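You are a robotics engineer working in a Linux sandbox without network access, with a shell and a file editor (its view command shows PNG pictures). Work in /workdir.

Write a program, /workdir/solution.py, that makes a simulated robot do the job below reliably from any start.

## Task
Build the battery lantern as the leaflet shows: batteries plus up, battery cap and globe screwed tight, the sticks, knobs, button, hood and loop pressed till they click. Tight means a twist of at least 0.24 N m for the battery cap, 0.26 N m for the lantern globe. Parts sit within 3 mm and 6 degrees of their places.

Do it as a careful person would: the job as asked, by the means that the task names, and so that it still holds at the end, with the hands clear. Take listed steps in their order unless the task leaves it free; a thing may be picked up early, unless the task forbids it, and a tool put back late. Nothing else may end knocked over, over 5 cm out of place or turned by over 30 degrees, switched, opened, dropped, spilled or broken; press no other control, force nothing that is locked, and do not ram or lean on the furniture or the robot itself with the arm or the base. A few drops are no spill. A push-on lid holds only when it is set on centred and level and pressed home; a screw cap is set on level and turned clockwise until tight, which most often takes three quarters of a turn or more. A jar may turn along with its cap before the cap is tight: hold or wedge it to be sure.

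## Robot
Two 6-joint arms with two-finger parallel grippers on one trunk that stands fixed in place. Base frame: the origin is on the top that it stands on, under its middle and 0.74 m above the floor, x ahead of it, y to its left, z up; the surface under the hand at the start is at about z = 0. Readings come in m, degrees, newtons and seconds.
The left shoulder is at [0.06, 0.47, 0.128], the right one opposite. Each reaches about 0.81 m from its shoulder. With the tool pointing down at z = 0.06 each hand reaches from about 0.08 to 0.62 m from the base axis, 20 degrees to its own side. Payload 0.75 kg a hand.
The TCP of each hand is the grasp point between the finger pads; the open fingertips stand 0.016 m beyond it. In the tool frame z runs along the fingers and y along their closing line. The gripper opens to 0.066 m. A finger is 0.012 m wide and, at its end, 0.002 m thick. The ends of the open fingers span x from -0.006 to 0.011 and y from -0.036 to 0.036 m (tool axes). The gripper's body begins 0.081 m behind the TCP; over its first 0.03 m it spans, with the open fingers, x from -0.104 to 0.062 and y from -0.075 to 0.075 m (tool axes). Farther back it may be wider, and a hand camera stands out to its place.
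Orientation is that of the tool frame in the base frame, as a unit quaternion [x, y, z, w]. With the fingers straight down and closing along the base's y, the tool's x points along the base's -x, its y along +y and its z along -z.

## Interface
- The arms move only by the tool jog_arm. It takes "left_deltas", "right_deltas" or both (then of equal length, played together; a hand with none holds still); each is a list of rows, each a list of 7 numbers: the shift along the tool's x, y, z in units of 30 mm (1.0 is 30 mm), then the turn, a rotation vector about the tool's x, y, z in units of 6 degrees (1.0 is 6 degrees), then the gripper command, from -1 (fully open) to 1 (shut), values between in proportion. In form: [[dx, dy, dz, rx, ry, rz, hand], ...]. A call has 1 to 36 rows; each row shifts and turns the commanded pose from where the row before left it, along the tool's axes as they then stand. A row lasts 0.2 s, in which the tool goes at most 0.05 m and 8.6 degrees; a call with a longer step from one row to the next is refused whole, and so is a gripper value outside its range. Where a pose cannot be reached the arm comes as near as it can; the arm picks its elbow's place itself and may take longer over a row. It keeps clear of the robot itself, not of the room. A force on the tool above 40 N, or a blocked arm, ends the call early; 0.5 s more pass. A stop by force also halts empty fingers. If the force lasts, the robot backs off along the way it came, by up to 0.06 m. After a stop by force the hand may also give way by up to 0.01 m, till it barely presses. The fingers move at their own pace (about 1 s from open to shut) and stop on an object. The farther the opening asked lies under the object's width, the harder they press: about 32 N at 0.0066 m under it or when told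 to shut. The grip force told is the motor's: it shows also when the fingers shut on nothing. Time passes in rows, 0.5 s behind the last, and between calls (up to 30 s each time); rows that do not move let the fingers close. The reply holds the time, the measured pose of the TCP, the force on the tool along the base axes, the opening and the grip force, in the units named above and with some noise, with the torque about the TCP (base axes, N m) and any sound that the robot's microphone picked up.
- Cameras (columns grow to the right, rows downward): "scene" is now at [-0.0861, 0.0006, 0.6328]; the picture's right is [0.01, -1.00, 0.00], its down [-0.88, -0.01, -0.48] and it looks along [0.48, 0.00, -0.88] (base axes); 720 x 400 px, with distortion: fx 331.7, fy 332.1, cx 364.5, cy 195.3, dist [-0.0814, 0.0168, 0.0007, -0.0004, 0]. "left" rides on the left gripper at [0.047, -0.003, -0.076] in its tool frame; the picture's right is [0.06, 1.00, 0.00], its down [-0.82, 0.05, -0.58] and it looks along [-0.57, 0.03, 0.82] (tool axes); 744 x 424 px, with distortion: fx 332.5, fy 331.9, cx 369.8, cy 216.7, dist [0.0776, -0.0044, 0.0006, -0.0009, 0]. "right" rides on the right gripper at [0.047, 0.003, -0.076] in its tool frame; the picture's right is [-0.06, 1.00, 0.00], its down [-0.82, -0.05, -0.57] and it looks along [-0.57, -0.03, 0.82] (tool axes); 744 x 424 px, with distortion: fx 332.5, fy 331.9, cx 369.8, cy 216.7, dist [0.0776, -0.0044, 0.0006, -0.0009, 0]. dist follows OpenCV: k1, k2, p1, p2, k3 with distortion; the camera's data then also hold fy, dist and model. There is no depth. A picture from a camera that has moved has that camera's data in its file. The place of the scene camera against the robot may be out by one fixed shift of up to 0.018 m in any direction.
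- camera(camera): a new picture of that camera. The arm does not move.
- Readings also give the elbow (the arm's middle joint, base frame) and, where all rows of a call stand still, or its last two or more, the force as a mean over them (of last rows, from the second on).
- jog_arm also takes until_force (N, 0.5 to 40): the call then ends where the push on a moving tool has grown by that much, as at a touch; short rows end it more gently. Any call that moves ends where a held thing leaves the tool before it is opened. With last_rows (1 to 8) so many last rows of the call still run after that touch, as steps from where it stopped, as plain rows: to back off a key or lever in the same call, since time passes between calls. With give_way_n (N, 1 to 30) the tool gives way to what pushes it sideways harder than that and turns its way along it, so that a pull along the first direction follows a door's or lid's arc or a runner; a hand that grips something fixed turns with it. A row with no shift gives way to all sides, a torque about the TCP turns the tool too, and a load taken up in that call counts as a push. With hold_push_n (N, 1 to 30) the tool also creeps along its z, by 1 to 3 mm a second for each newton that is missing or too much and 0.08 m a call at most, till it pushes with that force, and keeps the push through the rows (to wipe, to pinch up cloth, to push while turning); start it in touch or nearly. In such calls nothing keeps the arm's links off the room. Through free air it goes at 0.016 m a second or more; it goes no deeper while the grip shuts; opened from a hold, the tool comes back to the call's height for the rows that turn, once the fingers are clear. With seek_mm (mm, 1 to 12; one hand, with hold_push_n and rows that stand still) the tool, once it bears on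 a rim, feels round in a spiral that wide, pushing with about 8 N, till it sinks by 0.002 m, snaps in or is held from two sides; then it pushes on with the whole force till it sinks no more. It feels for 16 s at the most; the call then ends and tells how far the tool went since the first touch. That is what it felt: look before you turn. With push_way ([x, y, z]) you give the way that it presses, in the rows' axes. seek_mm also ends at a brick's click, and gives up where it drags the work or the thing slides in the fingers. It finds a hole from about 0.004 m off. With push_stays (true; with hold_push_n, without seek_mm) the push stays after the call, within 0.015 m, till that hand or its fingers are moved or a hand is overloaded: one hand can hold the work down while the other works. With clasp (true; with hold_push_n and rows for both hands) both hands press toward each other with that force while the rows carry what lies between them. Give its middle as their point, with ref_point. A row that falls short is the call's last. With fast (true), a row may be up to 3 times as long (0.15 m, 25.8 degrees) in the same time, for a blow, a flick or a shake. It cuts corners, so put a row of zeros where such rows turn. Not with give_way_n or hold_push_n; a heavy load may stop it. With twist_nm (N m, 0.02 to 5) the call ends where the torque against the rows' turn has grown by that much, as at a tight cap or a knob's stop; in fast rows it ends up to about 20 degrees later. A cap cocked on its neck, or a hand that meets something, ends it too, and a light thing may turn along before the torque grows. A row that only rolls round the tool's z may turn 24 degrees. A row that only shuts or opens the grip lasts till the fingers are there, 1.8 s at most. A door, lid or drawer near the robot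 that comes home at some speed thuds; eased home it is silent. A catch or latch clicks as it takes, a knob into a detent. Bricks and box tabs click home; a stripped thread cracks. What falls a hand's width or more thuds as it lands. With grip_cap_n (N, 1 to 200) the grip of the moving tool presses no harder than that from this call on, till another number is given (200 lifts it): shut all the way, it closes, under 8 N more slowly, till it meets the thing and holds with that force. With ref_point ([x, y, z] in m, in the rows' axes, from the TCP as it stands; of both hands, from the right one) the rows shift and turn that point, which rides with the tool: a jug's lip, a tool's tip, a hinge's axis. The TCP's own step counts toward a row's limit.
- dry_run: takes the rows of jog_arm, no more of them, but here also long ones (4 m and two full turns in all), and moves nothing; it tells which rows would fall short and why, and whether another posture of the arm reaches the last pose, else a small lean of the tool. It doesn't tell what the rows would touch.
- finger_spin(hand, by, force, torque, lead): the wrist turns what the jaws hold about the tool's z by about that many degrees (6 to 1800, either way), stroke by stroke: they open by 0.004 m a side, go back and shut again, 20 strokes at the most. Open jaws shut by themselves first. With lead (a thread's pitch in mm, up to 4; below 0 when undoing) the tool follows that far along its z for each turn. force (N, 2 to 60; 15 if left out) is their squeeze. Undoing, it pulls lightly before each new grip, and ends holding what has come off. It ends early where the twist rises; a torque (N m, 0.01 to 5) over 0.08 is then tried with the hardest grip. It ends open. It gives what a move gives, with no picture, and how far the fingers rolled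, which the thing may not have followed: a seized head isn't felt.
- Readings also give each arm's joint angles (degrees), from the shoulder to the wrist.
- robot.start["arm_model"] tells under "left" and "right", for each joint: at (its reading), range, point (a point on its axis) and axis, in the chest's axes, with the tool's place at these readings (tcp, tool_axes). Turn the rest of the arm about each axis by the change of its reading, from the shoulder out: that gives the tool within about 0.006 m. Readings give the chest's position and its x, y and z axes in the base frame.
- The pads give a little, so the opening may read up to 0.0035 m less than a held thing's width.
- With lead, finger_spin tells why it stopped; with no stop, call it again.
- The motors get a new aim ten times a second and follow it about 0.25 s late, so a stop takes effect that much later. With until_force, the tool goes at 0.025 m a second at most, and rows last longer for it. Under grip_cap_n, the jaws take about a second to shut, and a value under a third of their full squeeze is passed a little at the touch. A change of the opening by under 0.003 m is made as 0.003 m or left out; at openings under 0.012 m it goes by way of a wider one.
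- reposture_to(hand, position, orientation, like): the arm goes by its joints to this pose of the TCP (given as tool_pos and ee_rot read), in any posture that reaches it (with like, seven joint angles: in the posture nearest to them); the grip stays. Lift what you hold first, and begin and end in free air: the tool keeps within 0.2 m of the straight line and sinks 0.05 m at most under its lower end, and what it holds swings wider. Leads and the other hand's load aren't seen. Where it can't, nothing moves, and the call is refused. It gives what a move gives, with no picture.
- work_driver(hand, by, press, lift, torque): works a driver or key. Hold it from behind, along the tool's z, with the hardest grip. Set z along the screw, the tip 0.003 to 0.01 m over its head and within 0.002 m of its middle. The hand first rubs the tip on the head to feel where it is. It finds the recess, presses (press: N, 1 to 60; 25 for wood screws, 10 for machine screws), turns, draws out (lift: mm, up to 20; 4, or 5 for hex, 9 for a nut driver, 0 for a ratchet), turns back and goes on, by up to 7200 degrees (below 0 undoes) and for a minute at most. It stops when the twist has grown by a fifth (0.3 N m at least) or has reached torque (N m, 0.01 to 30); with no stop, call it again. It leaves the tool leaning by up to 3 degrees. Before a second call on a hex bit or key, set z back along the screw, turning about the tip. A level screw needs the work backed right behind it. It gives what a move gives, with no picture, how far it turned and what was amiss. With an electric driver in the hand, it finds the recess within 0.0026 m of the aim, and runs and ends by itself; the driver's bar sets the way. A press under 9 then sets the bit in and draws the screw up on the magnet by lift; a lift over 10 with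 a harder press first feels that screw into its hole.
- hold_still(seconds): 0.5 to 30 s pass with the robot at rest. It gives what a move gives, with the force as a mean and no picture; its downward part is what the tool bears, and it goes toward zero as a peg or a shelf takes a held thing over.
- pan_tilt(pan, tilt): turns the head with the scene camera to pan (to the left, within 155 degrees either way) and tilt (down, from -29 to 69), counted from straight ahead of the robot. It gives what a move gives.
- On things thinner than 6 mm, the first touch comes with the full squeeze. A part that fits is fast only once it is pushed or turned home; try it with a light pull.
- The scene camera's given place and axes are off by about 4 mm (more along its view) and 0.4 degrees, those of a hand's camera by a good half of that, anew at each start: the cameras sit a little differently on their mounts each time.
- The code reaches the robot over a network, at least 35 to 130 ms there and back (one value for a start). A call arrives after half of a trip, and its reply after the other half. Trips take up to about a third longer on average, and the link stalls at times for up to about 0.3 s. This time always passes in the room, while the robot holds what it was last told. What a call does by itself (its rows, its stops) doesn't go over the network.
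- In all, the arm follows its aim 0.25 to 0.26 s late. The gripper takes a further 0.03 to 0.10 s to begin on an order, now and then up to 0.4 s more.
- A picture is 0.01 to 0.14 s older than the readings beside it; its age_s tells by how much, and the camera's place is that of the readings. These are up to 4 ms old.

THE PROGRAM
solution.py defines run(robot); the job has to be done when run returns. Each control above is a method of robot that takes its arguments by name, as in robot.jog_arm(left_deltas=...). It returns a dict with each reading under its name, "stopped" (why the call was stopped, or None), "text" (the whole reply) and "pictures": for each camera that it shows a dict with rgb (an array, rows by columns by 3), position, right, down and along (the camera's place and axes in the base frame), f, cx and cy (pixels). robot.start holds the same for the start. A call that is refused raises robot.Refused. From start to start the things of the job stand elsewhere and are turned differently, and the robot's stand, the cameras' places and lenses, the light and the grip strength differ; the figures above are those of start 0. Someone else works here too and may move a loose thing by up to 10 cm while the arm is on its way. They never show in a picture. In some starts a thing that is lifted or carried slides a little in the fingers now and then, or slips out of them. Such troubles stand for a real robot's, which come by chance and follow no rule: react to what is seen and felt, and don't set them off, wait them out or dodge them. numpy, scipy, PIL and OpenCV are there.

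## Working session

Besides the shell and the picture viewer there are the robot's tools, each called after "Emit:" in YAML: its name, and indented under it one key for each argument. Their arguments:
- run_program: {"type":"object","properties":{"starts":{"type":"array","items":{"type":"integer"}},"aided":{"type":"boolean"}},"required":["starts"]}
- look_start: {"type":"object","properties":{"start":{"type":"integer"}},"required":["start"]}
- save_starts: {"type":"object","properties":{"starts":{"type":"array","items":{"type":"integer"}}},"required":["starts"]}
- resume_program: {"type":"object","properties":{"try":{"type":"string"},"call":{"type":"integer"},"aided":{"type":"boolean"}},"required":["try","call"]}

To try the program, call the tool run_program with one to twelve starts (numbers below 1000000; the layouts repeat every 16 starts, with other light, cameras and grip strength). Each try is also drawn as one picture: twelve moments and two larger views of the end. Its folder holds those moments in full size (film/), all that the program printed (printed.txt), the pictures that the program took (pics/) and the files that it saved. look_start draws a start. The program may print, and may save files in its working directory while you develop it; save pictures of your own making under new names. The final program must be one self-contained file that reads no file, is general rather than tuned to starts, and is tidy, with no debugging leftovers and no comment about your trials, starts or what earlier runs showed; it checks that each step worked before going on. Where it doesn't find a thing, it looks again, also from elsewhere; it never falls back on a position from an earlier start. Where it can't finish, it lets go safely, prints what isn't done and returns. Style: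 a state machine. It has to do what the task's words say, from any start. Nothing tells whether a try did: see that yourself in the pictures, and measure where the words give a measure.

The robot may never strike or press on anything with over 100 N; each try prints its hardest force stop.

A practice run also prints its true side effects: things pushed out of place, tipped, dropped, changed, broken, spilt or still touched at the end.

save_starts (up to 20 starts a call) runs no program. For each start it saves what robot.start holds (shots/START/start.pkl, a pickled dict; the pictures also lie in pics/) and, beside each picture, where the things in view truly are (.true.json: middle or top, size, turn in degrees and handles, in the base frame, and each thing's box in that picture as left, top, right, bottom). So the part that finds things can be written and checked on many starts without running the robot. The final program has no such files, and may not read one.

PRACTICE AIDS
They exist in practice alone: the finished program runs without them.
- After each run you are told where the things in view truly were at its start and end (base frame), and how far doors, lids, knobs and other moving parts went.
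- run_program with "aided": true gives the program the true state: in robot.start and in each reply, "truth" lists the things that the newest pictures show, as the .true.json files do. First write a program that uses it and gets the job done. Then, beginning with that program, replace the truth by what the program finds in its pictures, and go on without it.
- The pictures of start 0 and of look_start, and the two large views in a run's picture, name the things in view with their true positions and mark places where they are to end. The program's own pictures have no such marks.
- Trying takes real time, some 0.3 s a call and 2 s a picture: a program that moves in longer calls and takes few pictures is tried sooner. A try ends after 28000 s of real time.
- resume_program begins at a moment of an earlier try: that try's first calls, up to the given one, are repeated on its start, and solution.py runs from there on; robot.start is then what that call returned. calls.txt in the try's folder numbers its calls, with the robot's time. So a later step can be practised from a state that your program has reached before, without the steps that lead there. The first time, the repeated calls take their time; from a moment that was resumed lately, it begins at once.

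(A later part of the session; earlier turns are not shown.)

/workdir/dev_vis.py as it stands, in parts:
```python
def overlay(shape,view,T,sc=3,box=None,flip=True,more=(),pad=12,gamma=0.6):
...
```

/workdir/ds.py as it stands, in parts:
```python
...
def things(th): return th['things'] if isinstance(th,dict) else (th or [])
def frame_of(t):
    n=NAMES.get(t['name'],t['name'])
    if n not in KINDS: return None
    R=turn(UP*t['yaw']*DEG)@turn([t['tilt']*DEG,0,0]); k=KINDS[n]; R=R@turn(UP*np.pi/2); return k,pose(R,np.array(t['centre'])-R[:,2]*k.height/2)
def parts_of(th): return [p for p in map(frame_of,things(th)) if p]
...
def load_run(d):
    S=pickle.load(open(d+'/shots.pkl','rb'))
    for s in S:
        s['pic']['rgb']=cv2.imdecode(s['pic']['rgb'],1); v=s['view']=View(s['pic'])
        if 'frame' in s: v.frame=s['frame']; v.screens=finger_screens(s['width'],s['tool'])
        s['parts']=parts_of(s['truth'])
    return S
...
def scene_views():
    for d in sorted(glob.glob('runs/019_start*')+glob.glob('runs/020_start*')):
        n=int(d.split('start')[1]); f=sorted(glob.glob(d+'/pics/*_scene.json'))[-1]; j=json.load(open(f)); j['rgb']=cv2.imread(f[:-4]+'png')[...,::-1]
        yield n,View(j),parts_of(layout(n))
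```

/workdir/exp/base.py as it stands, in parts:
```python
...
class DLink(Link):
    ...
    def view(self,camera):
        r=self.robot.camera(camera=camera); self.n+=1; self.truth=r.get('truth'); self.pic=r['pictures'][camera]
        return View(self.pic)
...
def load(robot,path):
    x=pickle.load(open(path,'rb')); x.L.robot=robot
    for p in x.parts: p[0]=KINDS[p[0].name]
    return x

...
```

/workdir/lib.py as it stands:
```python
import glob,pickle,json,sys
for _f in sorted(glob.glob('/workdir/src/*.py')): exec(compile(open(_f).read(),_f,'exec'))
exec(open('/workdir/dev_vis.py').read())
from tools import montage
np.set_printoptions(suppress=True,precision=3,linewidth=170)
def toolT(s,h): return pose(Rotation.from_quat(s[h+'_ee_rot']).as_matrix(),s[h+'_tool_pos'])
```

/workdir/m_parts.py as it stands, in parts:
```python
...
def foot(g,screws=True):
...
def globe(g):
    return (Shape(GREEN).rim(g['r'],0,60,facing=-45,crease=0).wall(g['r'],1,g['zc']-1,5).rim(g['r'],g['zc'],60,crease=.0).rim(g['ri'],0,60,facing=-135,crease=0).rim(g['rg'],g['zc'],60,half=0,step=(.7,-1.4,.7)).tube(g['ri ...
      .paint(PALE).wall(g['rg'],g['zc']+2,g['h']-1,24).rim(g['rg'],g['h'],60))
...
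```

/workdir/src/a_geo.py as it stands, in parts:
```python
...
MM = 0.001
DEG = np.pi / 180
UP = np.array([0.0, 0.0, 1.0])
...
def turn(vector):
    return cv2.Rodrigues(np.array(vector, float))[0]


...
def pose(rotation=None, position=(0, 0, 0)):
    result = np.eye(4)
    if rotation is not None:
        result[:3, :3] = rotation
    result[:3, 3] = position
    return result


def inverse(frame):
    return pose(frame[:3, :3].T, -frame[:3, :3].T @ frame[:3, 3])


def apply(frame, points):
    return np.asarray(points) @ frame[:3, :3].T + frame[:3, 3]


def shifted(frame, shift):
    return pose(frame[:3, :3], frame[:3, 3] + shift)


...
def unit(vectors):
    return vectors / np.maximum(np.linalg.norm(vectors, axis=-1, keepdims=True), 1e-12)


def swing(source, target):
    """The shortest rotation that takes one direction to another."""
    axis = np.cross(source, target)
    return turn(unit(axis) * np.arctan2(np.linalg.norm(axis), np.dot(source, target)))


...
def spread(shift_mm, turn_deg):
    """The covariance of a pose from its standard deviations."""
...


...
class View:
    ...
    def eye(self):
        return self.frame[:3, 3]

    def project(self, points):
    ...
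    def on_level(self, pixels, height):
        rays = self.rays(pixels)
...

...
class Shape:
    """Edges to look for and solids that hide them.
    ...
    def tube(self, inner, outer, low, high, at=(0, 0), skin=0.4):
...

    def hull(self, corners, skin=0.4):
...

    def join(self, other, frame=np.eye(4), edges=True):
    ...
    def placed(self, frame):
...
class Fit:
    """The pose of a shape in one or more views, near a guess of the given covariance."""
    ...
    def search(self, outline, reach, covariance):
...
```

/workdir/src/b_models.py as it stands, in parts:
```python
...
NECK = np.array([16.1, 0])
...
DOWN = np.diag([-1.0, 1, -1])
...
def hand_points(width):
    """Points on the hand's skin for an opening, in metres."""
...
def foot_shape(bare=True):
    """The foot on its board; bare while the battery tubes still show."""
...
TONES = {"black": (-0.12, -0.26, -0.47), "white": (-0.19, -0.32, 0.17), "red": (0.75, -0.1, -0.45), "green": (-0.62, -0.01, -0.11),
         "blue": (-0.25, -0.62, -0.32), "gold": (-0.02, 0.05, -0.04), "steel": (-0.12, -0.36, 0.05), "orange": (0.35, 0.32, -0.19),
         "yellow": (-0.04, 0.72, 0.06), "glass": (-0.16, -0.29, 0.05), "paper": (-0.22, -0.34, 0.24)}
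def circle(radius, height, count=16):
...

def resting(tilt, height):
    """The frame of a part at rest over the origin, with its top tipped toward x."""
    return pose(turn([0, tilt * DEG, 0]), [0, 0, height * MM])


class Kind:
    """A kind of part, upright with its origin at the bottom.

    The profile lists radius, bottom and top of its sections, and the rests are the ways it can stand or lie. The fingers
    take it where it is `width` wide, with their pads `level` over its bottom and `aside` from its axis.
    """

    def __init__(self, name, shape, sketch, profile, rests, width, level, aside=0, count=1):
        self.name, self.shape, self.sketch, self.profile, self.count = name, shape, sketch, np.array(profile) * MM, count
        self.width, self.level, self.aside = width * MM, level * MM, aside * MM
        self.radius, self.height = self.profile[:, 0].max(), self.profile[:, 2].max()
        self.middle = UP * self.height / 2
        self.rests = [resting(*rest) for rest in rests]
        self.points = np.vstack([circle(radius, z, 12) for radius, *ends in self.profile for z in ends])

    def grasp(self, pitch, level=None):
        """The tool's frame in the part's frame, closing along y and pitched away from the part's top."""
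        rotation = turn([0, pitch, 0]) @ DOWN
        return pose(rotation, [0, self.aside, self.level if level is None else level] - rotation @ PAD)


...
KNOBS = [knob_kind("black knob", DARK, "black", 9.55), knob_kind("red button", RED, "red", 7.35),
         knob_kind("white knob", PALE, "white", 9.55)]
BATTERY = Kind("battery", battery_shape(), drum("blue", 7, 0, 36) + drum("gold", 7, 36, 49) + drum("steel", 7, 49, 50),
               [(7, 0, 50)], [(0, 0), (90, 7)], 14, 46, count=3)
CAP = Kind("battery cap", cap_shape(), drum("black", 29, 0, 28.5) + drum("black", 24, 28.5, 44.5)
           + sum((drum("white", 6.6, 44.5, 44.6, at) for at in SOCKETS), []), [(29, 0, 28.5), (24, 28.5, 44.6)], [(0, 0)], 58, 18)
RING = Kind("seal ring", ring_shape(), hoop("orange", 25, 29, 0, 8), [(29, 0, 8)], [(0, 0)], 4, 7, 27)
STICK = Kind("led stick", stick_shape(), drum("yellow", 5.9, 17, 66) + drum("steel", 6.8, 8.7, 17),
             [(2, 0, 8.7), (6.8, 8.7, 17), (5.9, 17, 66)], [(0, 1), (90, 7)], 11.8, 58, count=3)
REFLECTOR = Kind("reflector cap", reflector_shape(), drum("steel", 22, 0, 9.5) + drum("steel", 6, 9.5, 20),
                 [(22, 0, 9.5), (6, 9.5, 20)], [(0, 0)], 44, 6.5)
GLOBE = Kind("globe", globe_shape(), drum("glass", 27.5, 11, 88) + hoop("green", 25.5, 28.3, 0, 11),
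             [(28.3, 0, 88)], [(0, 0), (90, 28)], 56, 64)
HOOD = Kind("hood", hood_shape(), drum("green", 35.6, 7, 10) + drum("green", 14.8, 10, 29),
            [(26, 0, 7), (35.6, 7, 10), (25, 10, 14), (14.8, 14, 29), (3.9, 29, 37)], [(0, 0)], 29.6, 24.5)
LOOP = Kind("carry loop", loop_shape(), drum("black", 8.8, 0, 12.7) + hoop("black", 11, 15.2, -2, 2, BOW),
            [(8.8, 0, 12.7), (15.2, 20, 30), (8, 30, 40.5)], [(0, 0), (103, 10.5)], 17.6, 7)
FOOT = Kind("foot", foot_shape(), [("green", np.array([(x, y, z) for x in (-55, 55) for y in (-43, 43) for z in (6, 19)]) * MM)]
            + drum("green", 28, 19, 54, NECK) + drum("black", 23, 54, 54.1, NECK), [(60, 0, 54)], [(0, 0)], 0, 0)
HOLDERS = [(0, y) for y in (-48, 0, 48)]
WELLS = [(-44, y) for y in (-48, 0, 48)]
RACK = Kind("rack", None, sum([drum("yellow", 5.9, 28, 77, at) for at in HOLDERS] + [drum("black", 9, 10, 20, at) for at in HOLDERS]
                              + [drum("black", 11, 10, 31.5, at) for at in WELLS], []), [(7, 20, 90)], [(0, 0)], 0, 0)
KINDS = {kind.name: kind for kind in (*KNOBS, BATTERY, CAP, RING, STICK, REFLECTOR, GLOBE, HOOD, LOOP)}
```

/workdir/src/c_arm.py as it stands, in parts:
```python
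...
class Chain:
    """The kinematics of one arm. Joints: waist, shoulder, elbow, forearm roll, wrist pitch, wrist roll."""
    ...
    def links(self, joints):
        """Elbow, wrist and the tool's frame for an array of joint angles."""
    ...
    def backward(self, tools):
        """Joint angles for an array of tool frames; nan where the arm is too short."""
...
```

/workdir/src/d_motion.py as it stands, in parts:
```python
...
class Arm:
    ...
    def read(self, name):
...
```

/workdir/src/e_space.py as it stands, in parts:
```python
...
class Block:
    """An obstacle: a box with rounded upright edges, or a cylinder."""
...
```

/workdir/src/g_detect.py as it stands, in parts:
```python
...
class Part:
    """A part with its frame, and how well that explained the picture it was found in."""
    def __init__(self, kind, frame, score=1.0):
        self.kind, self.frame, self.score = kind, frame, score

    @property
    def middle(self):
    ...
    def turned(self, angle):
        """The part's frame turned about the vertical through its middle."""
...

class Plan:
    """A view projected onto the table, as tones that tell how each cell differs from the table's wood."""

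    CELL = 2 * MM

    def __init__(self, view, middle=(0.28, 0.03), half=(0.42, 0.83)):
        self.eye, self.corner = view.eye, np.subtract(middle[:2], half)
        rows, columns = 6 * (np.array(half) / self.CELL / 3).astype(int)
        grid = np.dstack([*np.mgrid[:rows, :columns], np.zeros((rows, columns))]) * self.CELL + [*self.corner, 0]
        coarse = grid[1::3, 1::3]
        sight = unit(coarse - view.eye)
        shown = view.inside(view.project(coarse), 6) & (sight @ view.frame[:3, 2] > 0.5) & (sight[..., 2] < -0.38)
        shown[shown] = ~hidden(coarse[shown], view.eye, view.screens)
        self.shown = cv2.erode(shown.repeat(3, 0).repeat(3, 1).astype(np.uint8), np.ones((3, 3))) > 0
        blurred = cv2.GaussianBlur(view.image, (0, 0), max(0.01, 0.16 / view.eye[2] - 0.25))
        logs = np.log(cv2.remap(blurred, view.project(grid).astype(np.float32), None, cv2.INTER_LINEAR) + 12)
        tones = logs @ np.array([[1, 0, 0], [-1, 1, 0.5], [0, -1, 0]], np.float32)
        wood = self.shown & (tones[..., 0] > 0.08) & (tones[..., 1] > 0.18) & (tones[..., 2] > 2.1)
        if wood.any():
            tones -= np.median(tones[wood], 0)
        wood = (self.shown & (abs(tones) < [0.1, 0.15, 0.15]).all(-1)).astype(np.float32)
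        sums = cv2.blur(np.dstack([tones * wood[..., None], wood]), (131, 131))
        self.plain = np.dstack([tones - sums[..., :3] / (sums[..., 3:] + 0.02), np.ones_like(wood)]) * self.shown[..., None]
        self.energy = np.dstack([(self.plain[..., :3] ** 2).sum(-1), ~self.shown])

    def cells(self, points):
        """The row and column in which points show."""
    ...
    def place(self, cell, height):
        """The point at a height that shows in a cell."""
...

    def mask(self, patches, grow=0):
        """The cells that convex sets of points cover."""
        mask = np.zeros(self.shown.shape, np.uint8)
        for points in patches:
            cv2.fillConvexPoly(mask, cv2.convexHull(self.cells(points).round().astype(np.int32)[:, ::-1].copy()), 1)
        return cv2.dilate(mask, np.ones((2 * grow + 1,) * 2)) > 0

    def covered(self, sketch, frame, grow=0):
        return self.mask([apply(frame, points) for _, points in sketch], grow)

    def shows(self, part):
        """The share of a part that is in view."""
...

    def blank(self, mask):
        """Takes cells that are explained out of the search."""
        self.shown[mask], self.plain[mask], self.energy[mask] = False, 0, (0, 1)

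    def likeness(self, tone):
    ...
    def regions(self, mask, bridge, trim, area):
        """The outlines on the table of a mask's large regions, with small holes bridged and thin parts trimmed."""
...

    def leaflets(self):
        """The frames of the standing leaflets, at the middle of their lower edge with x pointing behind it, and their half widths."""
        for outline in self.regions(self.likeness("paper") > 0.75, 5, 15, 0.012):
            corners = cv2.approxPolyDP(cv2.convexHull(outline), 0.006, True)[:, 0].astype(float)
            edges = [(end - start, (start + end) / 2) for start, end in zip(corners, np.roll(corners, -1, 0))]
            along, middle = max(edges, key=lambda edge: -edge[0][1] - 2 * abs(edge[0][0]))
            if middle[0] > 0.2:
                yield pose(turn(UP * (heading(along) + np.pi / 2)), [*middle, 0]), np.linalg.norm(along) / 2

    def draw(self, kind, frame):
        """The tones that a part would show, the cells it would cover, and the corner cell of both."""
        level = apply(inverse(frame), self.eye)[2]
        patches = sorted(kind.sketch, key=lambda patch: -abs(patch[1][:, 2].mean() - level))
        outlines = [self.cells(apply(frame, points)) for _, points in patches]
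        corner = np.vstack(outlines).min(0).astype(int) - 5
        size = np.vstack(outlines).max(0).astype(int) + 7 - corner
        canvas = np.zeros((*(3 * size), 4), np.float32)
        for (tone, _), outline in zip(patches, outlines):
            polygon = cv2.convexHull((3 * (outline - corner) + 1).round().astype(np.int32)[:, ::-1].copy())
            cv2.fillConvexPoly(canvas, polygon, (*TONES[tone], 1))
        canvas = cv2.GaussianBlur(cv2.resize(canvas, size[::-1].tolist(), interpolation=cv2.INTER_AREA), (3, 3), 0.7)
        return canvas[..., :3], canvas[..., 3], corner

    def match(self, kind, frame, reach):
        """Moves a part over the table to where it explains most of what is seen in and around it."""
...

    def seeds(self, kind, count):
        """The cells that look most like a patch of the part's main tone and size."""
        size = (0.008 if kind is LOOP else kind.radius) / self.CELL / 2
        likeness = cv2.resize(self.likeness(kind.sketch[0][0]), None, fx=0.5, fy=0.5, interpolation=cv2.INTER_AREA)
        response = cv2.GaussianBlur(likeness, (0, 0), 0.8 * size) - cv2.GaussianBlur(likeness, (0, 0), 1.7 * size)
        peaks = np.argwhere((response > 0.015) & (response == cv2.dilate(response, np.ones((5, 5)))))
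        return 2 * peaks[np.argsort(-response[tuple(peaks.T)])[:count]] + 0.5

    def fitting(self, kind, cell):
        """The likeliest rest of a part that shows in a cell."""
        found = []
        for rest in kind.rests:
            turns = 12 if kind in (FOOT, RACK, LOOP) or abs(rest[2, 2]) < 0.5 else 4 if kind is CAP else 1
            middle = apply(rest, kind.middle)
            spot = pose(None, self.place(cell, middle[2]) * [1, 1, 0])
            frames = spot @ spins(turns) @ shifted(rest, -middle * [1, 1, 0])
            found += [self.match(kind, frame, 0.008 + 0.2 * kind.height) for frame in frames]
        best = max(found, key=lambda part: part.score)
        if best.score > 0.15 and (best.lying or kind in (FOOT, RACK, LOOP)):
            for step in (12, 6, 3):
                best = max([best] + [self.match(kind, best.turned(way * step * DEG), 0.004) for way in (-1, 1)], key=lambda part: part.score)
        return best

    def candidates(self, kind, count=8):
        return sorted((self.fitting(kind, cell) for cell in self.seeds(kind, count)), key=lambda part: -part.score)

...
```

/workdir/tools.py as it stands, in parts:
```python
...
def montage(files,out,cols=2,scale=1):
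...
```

```bash
cd /workdir && python - <<'E'
s=open('src/g_detect.py').read()
s=s.replace('class Plan:','class Chart:')
s=s.replace('''self.regions(self.likeness("paper") > 0.75, 5, 15, 0.012)''','''self.regions((self.likeness("paper") > 0.75) & (self.plain[..., 2] > 0.12), 5, 15, 0.012)''')
i=s.index('    def candidates(self')
s=s[:i]+'''    def candidates(self, kind, count=1):
        """Parts of a kind at the likeliest cells, the best first; the search ends once enough of them are beyond doubt."""
        found = []
        for cell in self.seeds(kind, 7 + 3 * count):
            part = self.fitting(kind, cell)
            twins = [other for other in found if np.linalg.norm(other.middle - part.middle) < 0.012]
            if all(other.score < part.score for other in twins):
                found = [other for other in found if other not in twins] + [part]
            if sum(other.score > 0.72 for other in found) >= count:
                break
        return sorted(found, key=lambda part: -part.score)
'''
s=s.replace('''    def mask(self, patches, grow=0):
        """The cells that convex sets of points cover."""
        mask = np.zeros(self.shown.shape, np.uint8)
        for points in patches:
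            cv2.fillConvexPoly(mask, cv2.convexHull(self.cells(points).round().astype(np.int32)[:, ::-1].copy()), 1)
        return cv2.dilate(mask, np.ones((2 * grow + 1,) * 2)) > 0

    def covered(self, sketch, frame, grow=0):
        return self.mask([apply(frame, points) for _, points in sketch], grow)

''','')
s=s.replace('''    def blank(self, mask):
        """Takes cells that are explained out of the search."""
''','''    def blank(self, sketch, frame, grow=1):
        """Takes the cells that a thing explains out of the search."""
        mask = np.zeros(self.shown.shape, np.uint8)
        for _, points in sketch:
            cv2.fillConvexPoly(mask, cv2.convexHull(self.cells(apply(frame, points)).round().astype(np.int32)[:, ::-1].copy()), 1)
        mask = np.nonzero(cv2.dilate(mask, np.ones((2 * grow + 1,) * 2)))
''')
s=s.replace('''    def draw(self, kind, frame):''','''    def spots(self):
        """The middles and radii of the small things that nothing explains."""
        for outline in self.regions(self.energy[..., 0] > 0.1, 3, 3, 0.0001):
            middle, radius = cv2.minEnclosingCircle(outline)
            if radius < 0.04:
                yield self.place((middle - self.corner) / self.CELL, 0.02) * [1, 1, 0], radius

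    def draw(self, kind, frame):''')
s=s.replace('''        self.kind, self.frame, self.score = kind, frame, score
''','''        self.kind, self.frame, self.score = kind, frame, score
        self.moves = 0
''')
open('src/g_detect.py','w').write(s)
s=open('src/b_models.py').read()
s=s.replace('''KINDS = {kind.name: kind for kind in (*KNOBS, BATTERY, CAP, RING, STICK, REFLECTOR, GLOBE, HOOD, LOOP)}''','''KINDS = (STICK, HOOD, GLOBE, CAP, RING, REFLECTOR, LOOP, BATTERY, *KNOBS)''')
s=s.replace('''rests, width, level, aside=0, count=1):''','''rests, width, level, aside=0, count=1, pitches=(-50, -45, *range(-40, 41, 10), 45, 50, 55)):''')
s=s.replace('''        self.radius, self.height =''','''        self.pitches = np.array(pitches) * DEG
        self.radius, self.height =''')
s=s.replace('''    take it where it is `width` wide, with their pads `level` over its bottom and `aside` from its axis.
''','''    take it where it is `width` wide, with their pads `level` over its bottom and `aside` from its axis, at one of the pitches.
''')
s=s.replace('''[(0, 0), (103, 10.5)], 17.6, 7)''','''[(0, 0), (103, 10.5)], 17.6, 8,
            pitches=(-105, -90, -75, -65, 60, 65, 70, 80, 90, 105))''')
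open('src/b_models.py','w').write(s)
for f in('ds.py',):
    s=open(f).read(); s=s.replace("NAMES={","BY={k.name:k for k in KINDS}\nNAMES={").replace("not in KINDS","not in BY").replace("KINDS[n]","BY[n]"); open(f,'w').write(s)
E
cat > src/h_scene.py <<'E'

# ---------------------------------------------------------------- the table

def rod(start, end, radius):
    return Shape().tube(0, radius / MM, 0, np.linalg.norm(end - start) / MM).placed(pose(swing(UP, unit(end - start)), start))


def body_screens(arms, looking=None):
    """The solids of the robot that may hide the table; of the arm that looks, only its base."""
    screens = rod(0 * UP, 0.02 * UP, 0.064) + rod(0 * UP, MAST_TOP, 0.036)
    for arm in arms:
        floor = arm.chain.shoulder * [1, 1, 0]
        screens += rod(floor - 0.01 * UP, floor + 0.015 * UP, 0.112) + rod(floor, floor + 0.17 * UP, 0.08)
        screens += rod(floor + [0, 0, 0.03], floor + [-0.22, 0, 0.03], 0.075)
        if arm is not looking:
            elbow, wrist, tool = arm.chain.links(arm.joints)
            screens += rod(arm.chain.shoulder, elbow, 0.06) + rod(elbow, wrist, 0.06)
            screens += Shape().hull(hand_points(0.066) / MM, -10).placed(tool)
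    return screens


MAST_TOP = np.array([-0.2, 0, 0.5])
LEAFLET = np.array([(0, 0), (0.08, 0.27), (0.19, 0)])
NEST_BOARD = (np.array([0.0, 0]), (0.075, 0.065), 0.006)
RACK_BOARD = (np.array([-0.022, 0]), (0.046, 0.08), 0.01)


class Table:
    """What is known of the things on the table. The frames of fitted parts are relative to the foot."""

    def __init__(self, arms):
        self.arms = arms
        self.foot = self.rack = None
        self.leaflets, self.clutter = [], []
        self.loose, self.fitted, self.phantoms = [], [], []

    def has(self, kind):
        return [part for part in self.fitted if part.kind is kind]

    def frame_of(self, kind):
        return self.foot if kind is FOOT else self.foot @ self.has(kind)[-1].frame

    def lantern_shape(self):
        shape = foot_shape(bare=not self.has(CAP))
        for part in self.fitted:
            shape.join(part.kind.shape, part.frame)
        return shape

    def boards(self):
        """Frame, half size and height of the boards that things can stand on."""
        return [(frame @ pose(None, [*middle, 0]), half, height)
                for frame, (middle, half, height) in ((self.foot, NEST_BOARD), (self.rack, RACK_BOARD)) if frame is not None]

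    def floor(self, point):
        return max([0] + [height for frame, half, height in self.boards() if (abs(apply(inverse(frame), point)[:2]) < half).all()])

    def blocks(self, but=None):
        neck = self.foot @ pose(None, [*NECK * MM, 0])
        blocks = [Block(self.foot, 0.011, 0, 0.0195, (0.045, 0.033)), Block(neck, 0.029, 0, 0.042), Block(neck, 0.025, 0, 0.054),
                  Block(np.eye(4), 0.06, 0, 0.03), Block(pose(swing(UP, unit(MAST_TOP))), 0.04, 0, 0.7)]
        blocks += [Block(frame, 0, 0, height, half) for frame, half, height in self.boards()]
        blocks += [Block(frame @ pose(turn([0, 0.3, 0]), [0.02, 0, 0]), 0, 0, 0.29, (0.03, half + 0.02)) for frame, half in self.leaflets]
        blocks += [Block(pose(None, middle), radius, 0, 0.036) for middle, radius in self.clutter]
        if self.rack is not None:
            blocks += [Block(self.rack @ pose(None, [*np.array(at) * MM, 0]), radius, 0, height)
                       for places, radius, height in ((HOLDERS, 0.009, 0.02), (WELLS, 0.011, 0.032)) for at in places]
        for arm in self.arms:
            base = pose(None, arm.chain.shoulder * [1, 1, 0])
            blocks += [Block(base, 0.08, 0, 0.17), Block(base, 0.105, 0, 0.012)]
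        for kind, frame in [(part.kind, self.foot @ part.frame) for part in self.fitted] + [(part.kind, part.frame) for part in self.loose if part is not but]:
            blocks += [Block(frame, *section) for section in kind.profile]
        return blocks

    def screens(self):
        """The solids of the leaflets and the lantern."""
        screens = []
        for frame, half in self.leaflets:
            screens += Shape().hull([np.array([x, y, z]) / MM for x, z in LEAFLET for y in (-half, half)], -4).placed(frame)
        for part in self.fitted:
            for radius, low, high in part.kind.profile / MM:
                screens += Shape().tube(0, radius, low, high, skin=-4).placed(self.foot @ part.frame)
        return screens

    def chart(self, view, looking=None, **window):
        """A view's chart without the robot and the fixed things."""
        chart = Chart(view, view.screens + body_screens(self.arms, looking) + self.screens(), **window)
        chart.blank(FOOT.sketch, self.foot, 3)
        if self.rack is not None:
            chart.blank(RACK.sketch[len(HOLDERS):], self.rack)
        return chart

    def furnish(self, view):
        """Finds the leaflets, the rack and the sticks in it."""
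        chart = self.chart(view)
        self.leaflets = list(chart.leaflets())
        for rack in chart.candidates(RACK)[:1]:
            if rack.score > 0.45:
                self.rack = rack.frame
                self.loose = [Part(STICK, rack.frame @ pose(None, np.array([*at, 11]) * MM)) for at in HOLDERS]

    def lacking(self, kind):
        return kind.count - sum(part.kind is kind for part in self.loose + self.fitted)

    def grounded(self, part, eye):
        """The part moved along the line of sight onto the board that it stands on."""
        way = (eye - part.middle) / (eye[2] - part.middle[2])
        part.frame = shifted(part.frame, way * self.floor(part.middle + way * 0.005))
        return part

    def track(self, chart, slack, but=None):
        """Follows the known parts in a chart and blanks them; returns those that should show and do not."""
        gone = []
        for part in sorted(self.loose, key=lambda part: (-part.middle[2], -part.kind.radius)):
            if part is not but:
                seen = chart.match(part.kind, part.frame, 0.014)
                if seen.score > 0.3:
                    if seen.score > 0.5 and np.linalg.norm(seen.middle - part.middle) > slack:
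                        part.frame = seen.frame
                    chart.blank(part.kind.sketch, seen.frame)
                elif chart.shows(part) > 0.8:
                    gone.append(part)
        return gone

    def discover(self, chart, phantoms=()):
        """Adds the parts that are lacking and show in a chart: the plain ones first, and the large before the small."""
        for least in (0.62, 0.34):
            for kind in KINDS:
                for part in chart.candidates(kind, self.lacking(kind)) if self.lacking(kind) > 0 else []:
                    if self.lacking(kind) > 0 and chart.match(kind, part.frame, 0.004).score > least and not any(
                            other.kind is kind and np.linalg.norm(other.middle - part.middle) < 0.025 for other in phantoms):
                        chart.blank(kind.sketch, part.frame)
                        self.loose.append(self.grounded(part, chart.eye))

    def survey(self, view):
        """Brings everything up to date from the head's view."""
        chart = self.chart(view)
        gone = self.track(chart, 0.009)
        self.loose = [part for part in self.loose if part not in gone]
        self.discover(chart, self.phantoms)
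        self.clutter = [(middle, radius) for middle, radius in chart.spots()
                        if all(np.linalg.norm((part.middle - middle)[:2]) > radius + part.kind.radius + 0.015 for part in self.loose)]

    def solids(self, but=None):
        return [solid for part in self.loose if part is not but for solid in part.kind.shape.placed(part.frame)]

    def confirm(self, part, view, arm):
        """Looks for a part in a hand's view; returns the fit of its edges, or None."""
        chart = self.chart(view, arm, middle=part.middle, half=(0.2, 0.2))
        self.track(chart, 0, part)
        view.screens = view.screens + self.solids(part)
        found = [seen for seen in chart.candidates(part.kind) + [chart.match(part.kind, part.frame, 0.014)] if seen.score > 0.34]
        for seen in sorted(found, key=lambda seen: np.linalg.norm(seen.middle - part.middle) * 2 - seen.score)[:2]:
            seen = seen if seen is found[-1] and abs(seen.middle[2] - part.middle[2]) < 1e-6 else self.grounded(seen, view.eye)
            fit = Fit(part.kind.shape, view, seen.frame, resting_spread(seen))
            fit.score = seen.score
            if fit.quality > 0.3:
                return fit
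        return None


def resting_spread(part):
    return spread([3, 3, 1.5], [8, 8, 10] if part.kind is LOOP else [1, 1, 10] if part.lying else [0.4, 0.4, 20])
E
python - <<'E'
s=open('/workdir/src/g_detect.py').read()
s=s.replace("def __init__(self, view, middle=","def __init__(self, view, screens, middle=").replace("view.eye, view.screens)\n        self.shown","view.eye, screens)\n        self.shown")
open('/workdir/src/g_detect.py','w').write(s)
E
cat > t23.py <<'E'
from ds import *
import time,collections
st=pickle.load(open('shots/0/start.pkl','rb'))
class FA:
    def __init__(s,h): s.side=h; s.chain=Chain(st,h); s.joints=s.chain.backward(pose(DOWN,[.3,.52 if h=='left' else -.52,.24]))
ARMS=[FA('left'),FA('right')]
def foot_of(parts): return pose(None,np.r_[min(tuple(F[:2,3]) for k,F in parts if k is STICK)-np.array([.092,.202]),0])
def fix(v,parts):
    P=Chart(v,body_screens(ARMS)); C=P.candidates(FOOT); F=foot_of(parts)
    f=Fit(FOOT.shape,v,C[0].frame,spread([10,10,10],[.4,.4,3]),scales=(3,2,1.5,1,1)); d=(F-f.frame)[:3,3]
    v.frame=shifted(v.frame,d); return F
def table_of(v,parts):
    T=Table(ARMS); T.foot=fix(v,parts); T.furnish(v); T.survey(v); return T
def compare(T,parts):
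    out=[]; worst=0
    for k,F in parts:
        m=apply(F,k.middle); d=min([np.linalg.norm(p.middle-m) for p in T.loose if p.kind is k],default=9)
        if d>.012: out.append(('miss',k.name,round(d,3)))
        else: worst=max(worst,d)
    for p in T.loose:
        if min([np.linalg.norm(p.middle-apply(F,k.middle)) for k,F in parts if k is p.kind],default=9)>.012: out.append(('false',p.kind.name,round(p.score,2),np.round(p.middle,2).tolist()))
    return round(worst*1e3,1),out
if __name__=='__main__':
  ims=[]
  for n,v,parts in scene_views():
    t=time.time(); T=table_of(v,parts); t1=time.time(); T.survey(v)
    print(n,round(t1-t,1),round(time.time()-t1,1),len(T.leaflets),len(T.clutter),*compare(T,parts))
    if n in(19,24,26,27):
        im=np.ascontiguousarray(v.image[...,::-1].astype(np.uint8))
        for m,r in T.clutter: cv2.polylines(im,[v.project(circle(r,.02)+m).astype(np.int32)],True,(0,0,255))
        for p in T.loose: cv2.polylines(im,[cv2.convexHull(v.project(apply(p.frame,p.kind.points)).astype(np.int32))],True,(255,0,255))
        for f,h in T.leaflets: cv2.polylines(im,[v.project(apply(f,[(0,-h,0),(0,h,0),(.08,h,.27),(.08,-h,.27)])).astype(np.int32)],True,(255,0,0))
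        ims.append(im)
  montage(ims,'tmp/a.png',2,.9)
E
python t23.py
```

```text
16 9.4 0.8 1 7 3.8 []
17 4.4 0.9 1 6 4.7 []
18 6.3 0.8 1 10 4.0 []
19 5.0 0.9 2 6 5.0 []
20 9.0 0.9 1 6 4.4 [('miss', 'carry loop', np.float64(0.018)), ('false', 'carry loop', 0.53, [0.49, 0.29, 0.02])]
21 7.2 0.9 1 6 4.4 [('miss', 'battery', np.float64(0.015)), ('false', 'battery', 0.75, [0.4, 0.28, 0.01])]
22 7.7 1.0 2 8 4.1 [('miss', 'battery', np.float64(0.168)), ('miss', 'carry loop', np.float64(0.065)), ('miss', 'black knob', np.float64(0.05)), ('false', 'carry loop', 0.67, [0.21, 0.25, 0.02]), ('false', 'black knob', 0.65, [0.18, 0.21, 0.01]), ('false', 'battery', 0.45, [-0.06, 0.61, 0.01])]
23 7.2 0.8 2 6 2.6 []
24 5.6 0.9 1 7 2.5 [('miss', 'carry loop', np.float64(0.19)), ('miss', 'black knob', np.float64(0.199)), ('false', 'carry loop', 0.7, [0.16, 0.27, 0.02]), ('false', 'black knob', 0.55, [0.3, 0.13, 0.01])]
25 6.0 0.8 2 6 5.7 []
26 9.1 0.8 1 6 4.8 [('miss', 'carry loop', np.float64(0.81)), ('miss', 'black knob', np.float64(0.183)), ('false', 'black knob', 0.63, [0.33, 0.05, 0.01]), ('false', 'carry loop', 0.52, [0.01, -0.69, 0.01])]
27 7.0 0.8 2 9 4.2 []
28 6.1 0.9 3 6 3.7 []
29 6.3 0.9 1 7 1.9 []
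30 6.8 0.8 2 11 3.4 []
31 5.1 0.9 1 8 3.0 []
```

View /workdir/tmp/a.png

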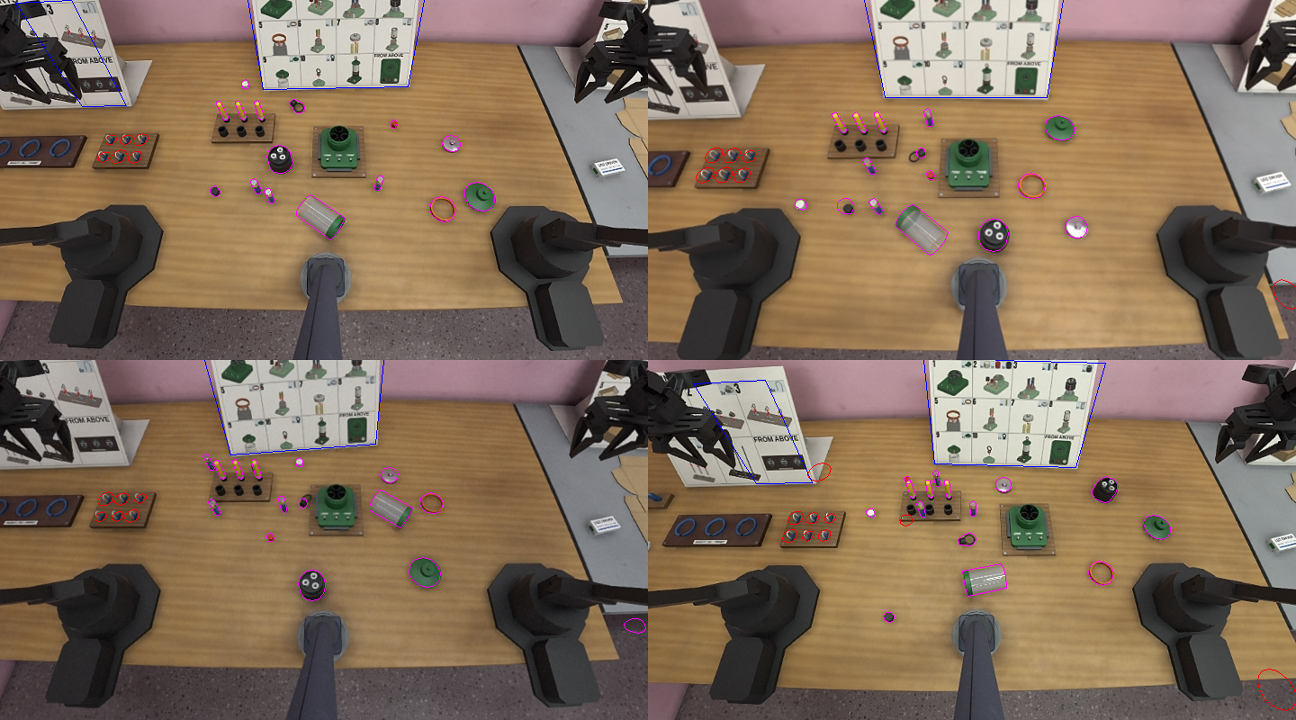

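```bash
cd /workdir && python - <<'E'
s=open('src/g_detect.py').read()
s=s.replace('''        for outline in self.regions((self.likeness("paper") > 0.75) & (self.plain[..., 2] > 0.12), 5, 15, 0.012):
''','''        for outline in self.regions(self.likeness("paper") > 0.75, 5, 15, 0.012):
            if np.median(self.plain[self.within(outline) & self.shown, 2]) < 0.125:
                continue
''')
s=s.replace('''    def leaflets(self):''','''    def within(self, outline):
        """The cells inside the convex hull of some points on the table."""
        cells = ((outline - self.corner) / self.CELL).round().astype(np.int32)[:, ::-1].copy()
        return cv2.fillConvexPoly(np.zeros(self.shown.shape, np.uint8), cv2.convexHull(cells), 1) > 0

    def crop(self):
        """Takes all that lies off the wooden top out of the search."""
        woods = self.regions(self.shown & (self.energy[..., 0] < 0.02), 3, 9, 0.004)
        if woods:
            self.drop(~self.within(np.vstack(woods)))

    def leaflets(self):''')
s=s.replace('''        mask = np.nonzero(cv2.dilate(mask, np.ones((2 * grow + 1,) * 2)))
''','''        self.drop(np.nonzero(cv2.dilate(mask, np.ones((2 * grow + 1,) * 2))))

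    def drop(self, mask):
''')
i=s.index('    def seeds(self'); j=s.index('    def fitting(self')
s=s[:i]+'''    def seeds(self, kind, count):
        """For each clear tone of a part, the cells that look most like a patch of that tone and of its size."""
        size = (0.008 if kind is LOOP else kind.radius) / self.CELL / 2
        for tone in dict.fromkeys(tone for tone, _ in kind.sketch if np.linalg.norm(TONES[tone]) > 0.2):
            likeness = cv2.resize(self.likeness(tone), None, fx=0.5, fy=0.5, interpolation=cv2.INTER_AREA)
            response = cv2.GaussianBlur(likeness, (0, 0), 0.8 * size) - cv2.GaussianBlur(likeness, (0, 0), 1.7 * size)
            peaks = np.argwhere((response > 0.015) & (response == cv2.dilate(response, np.ones((5, 5)))))
            yield from 2 * peaks[np.argsort(-response[tuple(peaks.T)])[:count]] + 0.5

'''+s[j:]
s=s.replace('''        for rest in kind.rests:
''','''        for rest, doubt in kind.rests:
''')
s=s.replace('''            found += [self.match(kind, frame, 0.008 + 0.2 * kind.height) for frame in frames]
        best = max(found, key=lambda part: part.score)
        if best.score > 0.15 and (best.lying or kind in (FOOT, RACK, LOOP)):
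            for step in (12, 6, 3):
                best = max([best] + [self.match(kind, best.turned(way * step * DEG), 0.004) for way in (-1, 1)], key=lambda part: part.score)
        return best
''','''            best = max((self.match(kind, frame, 0.008 + 0.2 * kind.height) for frame in frames), key=lambda part: part.score)
            for step in (12, 6, 3) if best.score > 0.3 and turns == 12 else ():
                best = max([best] + [self.match(kind, best.turned(way * step * DEG), 0.004) for way in (-1, 1)], key=lambda part: part.score)
            best.score -= doubt
            found.append(best)
            if best.score > 0.75:
                break
        return max(found, key=lambda part: part.score)
''')
s=s.replace("self.seeds(kind, 7 + 3 * count)","self.seeds(kind, 4 + 2 * count)")
s=s.replace("sum(other.score > 0.72 for other in found)","sum(other.score > 0.68 for other in found)")
open('src/g_detect.py','w').write(s)
s=open('src/b_models.py').read()
s=s.replace('''def resting(tilt, height):
    """The frame of a part at rest over the origin, with its top tipped toward x."""
    return pose(turn([0, tilt * DEG, 0]), [0, 0, height * MM])
''','''def resting(tilt, height, doubt=0):
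    """The frame of a part at rest over the origin, with its top tipped toward x, and how unusual that rest is."""
    return pose(turn([0, tilt * DEG, 0]), [0, 0, height * MM]), doubt
''')
s=s.replace("[(0, 0), (103, 10.5)]","[(103, 10.5), (0, 0, 0.2)]").replace("[(0, 0), (90, 7)], 14","[(0, 0), (90, 7, 0.04)], 14").replace("[(0, 0), (90, 28)]","[(90, 28), (0, 0)]").replace("[(0, 1), (90, 7)]","[(0, 1), (90, 7, 0.1)]")
open('src/b_models.py','w').write(s)
s=open('src/h_scene.py').read()
s=s.replace("chart.match(kind, part.frame, 0.004).score > least","min(part.score, chart.match(kind, part.frame, 0.004).score) > least")
s=s.replace('''        chart = self.chart(view)
        gone =''','''        chart = self.chart(view)
        chart.crop()
        gone =''')
open('src/h_scene.py','w').write(s)
E
python t23.py
```

```text
16 7.9 0.9 2 8 3.8 [('miss', 'battery', np.float64(0.166)), ('false', 'battery', 0.4, [0.31, 0.79, 0.01])]
17 4.0 0.8 2 5 4.7 []
18 4.3 0.8 1 9 4.0 []
19 4.3 0.9 2 7 5.0 []
20 5.7 0.9 2 6 4.4 []
21 6.6 0.9 2 7 4.4 [('miss', 'battery', np.float64(0.015)), ('false', 'battery', 0.71, [0.4, 0.28, 0.01])]
22 7.3 0.8 2 7 4.1 [('miss', 'battery', np.float64(0.168)), ('false', 'battery', 0.4, [0.34, 0.43, 0.01])]
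23 6.0 0.9 2 6 2.6 []
24 5.8 0.8 2 7 3.3 []
25 4.9 0.8 2 6 5.7 []
26 6.4 0.9 3 6 4.8 [('miss', 'carry loop', np.float64(0.782)), ('miss', 'black knob', np.float64(0.183)), ('false', 'black knob', 0.63, [0.33, 0.05, 0.01]), ('false', 'carry loop', 0.36, [0.35, 0.83, 0.01])]
27 5.9 0.8 2 7 4.2 []
28 4.3 0.8 2 6 3.7 []
29 4.5 0.9 1 7 1.9 []
30 3.6 0.8 2 11 3.4 []
31 4.0 0.8 3 6 3.0 []
```

```bash
cd /workdir && cat > t27.py <<'E'
from t23 import *
for n,v,parts in scene_views():
    if n in(16,22):
        T=table_of(v,parts); P=T.chart(v); P.crop(); T.loose=[p for p in T.loose if p.score>.5]; T.track(P,1)
        m=[apply(F,k.middle) for k,F in parts if k is BATTERY and F[0,3]<.13][0]; c=P.cells(m); print(c,[(s-c).round().tolist() for s in P.seeds(BATTERY,6)],P.fitting(BATTERY,c).score)
        i,j=c.astype(int); print(np.round(P.plain[i-5:i+8,j,:3].T,2))
E
python t27.py; cat > t28.py <<'E'
from t23 import *
res=collections.defaultdict(list); t0=time.time()
for d in RUNS:
    S=load_run(d); T=table_of(S[0]['view'],S[0]['parts']); T0=[(p,p.frame.copy()) for p in T.loose]
    for s in S:
        if not s['tag'].startswith('find'): continue
        k=BY[s['tag'][5:]]; v=s['view']; arm=ARMS[s['side']=='right']; sc=list(v.screens)
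        for p,F in T0: p.frame=F.copy()
        aim=v.on_level([v.project(apply(s['tool'],[0,0,.04]))],k.height/2)[0]
        p=min([p for p in T.loose if p.kind is k],key=lambda p:np.linalg.norm(p.middle-aim))
        tr=[apply(F,k.middle) for kk,F in s['parts'] if kk is k]
        f=T.confirm(p,v,arm)
        if f is None: print(d[-2:],k.name,'NONE',np.round(p.middle,3),np.round(tr,3).tolist()); res[k.name].append((0,0,0)); continue
        e=min([apply(f.frame,k.middle)-t for t in tr],key=np.linalg.norm,default=np.zeros(3)); res[k.name].append((f.score,f.quality,np.linalg.norm(e)*10))
        for a,b in((LOOP,KNOBS[0]),(KNOBS[0],LOOP),(BATTERY,KNOBS[2]),(KNOBS[2],BATTERY),(REFLECTOR,KNOBS[2])):
            if k is a:
                v.screens=list(sc); T.loose.remove(p); q=Part(b,pose(None,p.middle*[1,1,0])); g=T.confirm(q,v,arm); T.loose.append(p)
                res[b.name+' on '+a.name].append((g.score,g.quality,0) if g else (0,0,0))
print(time.time()-t0)
for k,r in res.items(): r=(np.array(r)*100).astype(int)[:27]; print(k,'\n   s',*r[:,0],'\n   q',*r[:,1],'\n   e',*r[:,2])
E
python t28.py
```

```text
[133.23  431.746] [[115.0, 239.0], [87.0, 215.0], [115.0, 215.0], [87.0, 261.0], [87.0, 239.0], [113.0, 261.0], [93.0, 221.0], [121.0, 269.0], [121.0, 221.0], [81.0, 363.0], [121.0, 245.0], [93.0, 269.0]] 0.5969325304031372
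[[-0.18 -0.18 -0.15 -0.1  -0.07 -0.06 -0.11 -0.14 -0.16 -0.18 -0.18 -0.17 -0.14]
 [-0.5  -0.5  -0.45 -0.35 -0.21 -0.1  -0.19 -0.25 -0.28 -0.3  -0.3  -0.29 -0.26]
 [-0.19 -0.17 -0.18 -0.17 -0.14 -0.11  0.07  0.2   0.27  0.29  0.29  0.27  0.21]]
[130.931 408.821] [[90.0, 210.0], [118.0, 210.0], [90.0, 186.0], [118.0, 186.0], [92.0, 234.0], [118.0, 232.0], [96.0, 216.0], [124.0, 214.0], [124.0, 192.0], [124.0, 240.0], [96.0, 192.0], [96.0, 240.0]] 0.6023170351982117
[[-0.02 -0.04 -0.08 -0.09 -0.05 -0.04 -0.06 -0.12 -0.19 -0.23 -0.23 -0.23 -0.23]
 [-0.26 -0.39 -0.44 -0.4  -0.31 -0.21 -0.17 -0.23 -0.32 -0.37 -0.37 -0.37 -0.36]
 [-0.3  -0.34 -0.33 -0.32 -0.29 -0.2  -0.11  0.    0.14  0.21  0.21  0.21  0.21]]
21 led stick NONE [0.355 0.318 0.044] [[0.357, 0.318, 0.044], [0.357, 0.27, 0.044], [0.357, 0.222, 0.044]]
26 carry loop NONE [0.349 0.827 0.006] [[0.341, 0.047, 0.008]]
27 battery NONE [0.3   0.139 0.035] [[0.31, 0.007, 0.025], [0.41, 0.105, 0.025], [0.303, 0.136, 0.035]]
30 reflector cap NONE [ 0.269 -0.277  0.01 ] [[0.351, -0.281, 0.01]]
113.8893232345581
battery 
   s 81 77 68 78 65 76 45 82 82 68 42 68 68 76 68 74 80 72 76 77 0 74 73 51 78 75 58 
   q 82 87 69 83 92 94 100 94 91 82 68 100 70 86 89 81 82 92 94 90 0 76 85 49 90 88 56 
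   e 5 7 17 5 4 5 1 2 0 2 1 1 5 4 2 4 5 4 5 5 0 3 2 3 10 8 9
white knob on battery 
   s 0 0 0 0 0 0 0 0 0 0 0 57 0 0 0 0 0 0 0 0 0 0 0 0 0 53 
   q 0 0 0 0 0 0 0 0 0 0 0 32 0 0 0 0 0 0 0 0 0 0 0 0 0 31 
   e 0 0 0 0 0 0 0 0 0 0 0 0 0 0 0 0 0 0 0 0 0 0 0 0 0 0
led stick 
   s 0 35 34 65 77 78 62 68 66 81 79 79 72 73 77 72 63 76 76 74 77 67 69 69 84 84 84 
   q 0 100 100 100 100 98 98 100 98 98 93 98 96 97 97 97 97 96 98 96 96 97 97 99 99 97 95 
   e 0 5 5 5 5 5 1 1 1 1 1 2 4 4 4 5 5 5 4 4 4 3 3 3 9 9 9
carry loop 
   s 78 73 79 80 80 0 81 84 79 
   q 89 86 90 84 83 0 90 88 88 
   e 5 4 1 3 5 0 3 3 6
black knob on carry loop 
   s 58 62 63 61 62 67 68 67 
   q 52 36 34 52 50 36 44 55 
   e 0 0 0 0 0 0 0 0
black knob 
   s 74 80 74 56 83 80 77 81 79 
   q 92 95 100 79 94 96 92 95 93 
   e 4 5 1 2 4 5 2 3 8
carry loop on black knob 
   s 59 0 0 0 54 0 0 39 0 
   q 36 0 0 0 30 0 0 48 0 
   e 0 0 0 0 0 0 0 0 0
red button 
   s 78 83 86 88 84 83 85 88 62 
   q 92 91 94 93 91 86 90 91 90 
   e 1 4 3 4 4 3 4 3 4
white knob 
   s 79 69 72 65 68 74 74 69 74 
   q 100 88 97 68 93 89 96 77 88 
   e 3 4 1 2 5 6 3 3 4
battery on white knob 
   s 67 44 0 0 0 0 0 0 0 
   q 41 37 0 0 0 0 0 0 0 
   e 0 0 0 0 0 0 0 0 0
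seal ring 
   s 68 72 69 69 74 73 70 74 81 
   q 97 98 95 98 97 97 98 97 96 
   e 4 4 1 0 3 4 7 2 8
reflector cap 
   s 72 70 69 76 70 73 72 72 0 
   q 100 90 93 98 100 93 96 100 0 
   e 4 2 1 0 6 4 6 1 0
white knob on reflector cap 
   s 36 36 41 39 35 41 37 0 
   q 33 34 31 42 36 30 44 0 
   e 0 0 0 0 0 0 0 0
battery cap 
   s 79 84 82 81 82 76 80 80 80 
   q 79 78 77 78 80 76 74 73 74 
   e 2 5 1 2 2 3 8 3 2
globe 
   s 89 89 83 85 89 85 79 84 84 
   q 58 42 62 50 55 60 55 73 50 
   e 3 4 1 2 3 4 5 3 7
hood 
   s 90 91 92 90 93 90 93 92 91 
   q 72 75 72 73 73 67 78 75 83 
   e 2 4 1 1 6 3 8 1 2
```

```bash
cd /workdir && python - <<'E'
s=open('src/g_detect.py').read()
s=s.replace("self.seeds(kind, 4 + 2 * count)","self.seeds(kind, 3 + 3 * kind.count)")
open('src/g_detect.py','w').write(s)
s=open('src/h_scene.py').read()
i=s.index('    def confirm(self')
s=s[:i]+'''    def confirm(self, part, view, arm):
        """Sets a part's frame by its edges in a hand's view; tells whether it is there."""
        chart = self.chart(view, arm, middle=part.middle, half=(0.24, 0.24))
        self.track(chart, 0, part)
        view.screens = view.screens + self.solids(part)
        twins = [other.middle for other in self.loose if other.kind is part.kind and other is not part]
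        fits = [Fit(part.kind.shape, view, part.frame, resting_spread(part, 8), search=25)]
        for seen in chart.candidates(part.kind)[:2]:
            if seen.score > 0.34 and all(np.linalg.norm(seen.middle - middle) > 0.02 for middle in twins):
                fits.append(Fit(part.kind.shape, view, self.grounded(seen, view.eye).frame, resting_spread(seen, 3)))
        best = max(fits, key=lambda fit: fit.quality)
        if best.quality > part.kind.sharpness:
            part.frame = best.frame
        return best.quality > part.kind.sharpness


def resting_spread(part, across):
    """How far a part may be from where it is thought to rest."""
    return spread([across, across, 1.5], [8, 8, 10] if part.kind is LOOP else [1, 1, 10] if part.lying else [0.4, 0.4, 20])
'''
s=s.replace('''                if seen.score > 0.3:
                    if seen.score > 0.5 and np.linalg.norm(seen.middle - part.middle) > slack:
                        part.frame = seen.frame
                    chart.blank(part.kind.sketch, seen.frame)
                elif chart.shows(part) > 0.8:
                    gone.append(part)
''','''                if seen.score > 0.5 and np.linalg.norm(seen.middle - part.middle) > slack:
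                    part.frame = seen.frame
                if seen.score < 0.3 and chart.shows(part) > 0.8:
                    gone.append(part)
                else:
                    chart.blank(part.kind.sketch, seen.frame if seen.score > 0.3 else part.frame)
''')
open('src/h_scene.py','w').write(s)
s=open('src/b_models.py').read()
s=s.replace("aside=0, count=1, pitches=(","aside=0, count=1, sharpness=0.58,\n                 pitches=(")
s=s.replace("self.pitches = np.array(pitches) * DEG","self.pitches, self.sharpness = np.array(pitches) * DEG, sharpness")
s=s.replace("14, 46, count=3)","14, 46, count=3, sharpness=0.45)").replace("56, 64)","56, 64, sharpness=0.3)")
s=s.replace("at one of the pitches.\n","at one of the pitches.\n    Its sharpness is the least share of its edges that must be found in a picture.\n")
open('src/b_models.py','w').write(s)
E
cat > t29.py <<'E'
from t23 import *
V=[];F=[]
for d in RUNS:
    S=load_run(d); T=table_of(S[0]['view'],S[0]['parts'])
    for s in S:
        if s['tag']=='find globe':
            p=[p for p in T.loose if p.kind is GLOBE][0]; print(T.confirm(p,s['view'],ARMS[s['side']=='right']),end=' '); V.append(s['view']); F.append(p.frame)
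pickle.dump((V,F),open('tmp/globe.pkl','wb'))
montage([overlay(GLOBE.shape,v,f,sc=330) for v,f in list(zip(V,F))[:6]],'tmp/a.png',3)
E
python t29.py
```

```text
True True True True True True True True True 
```

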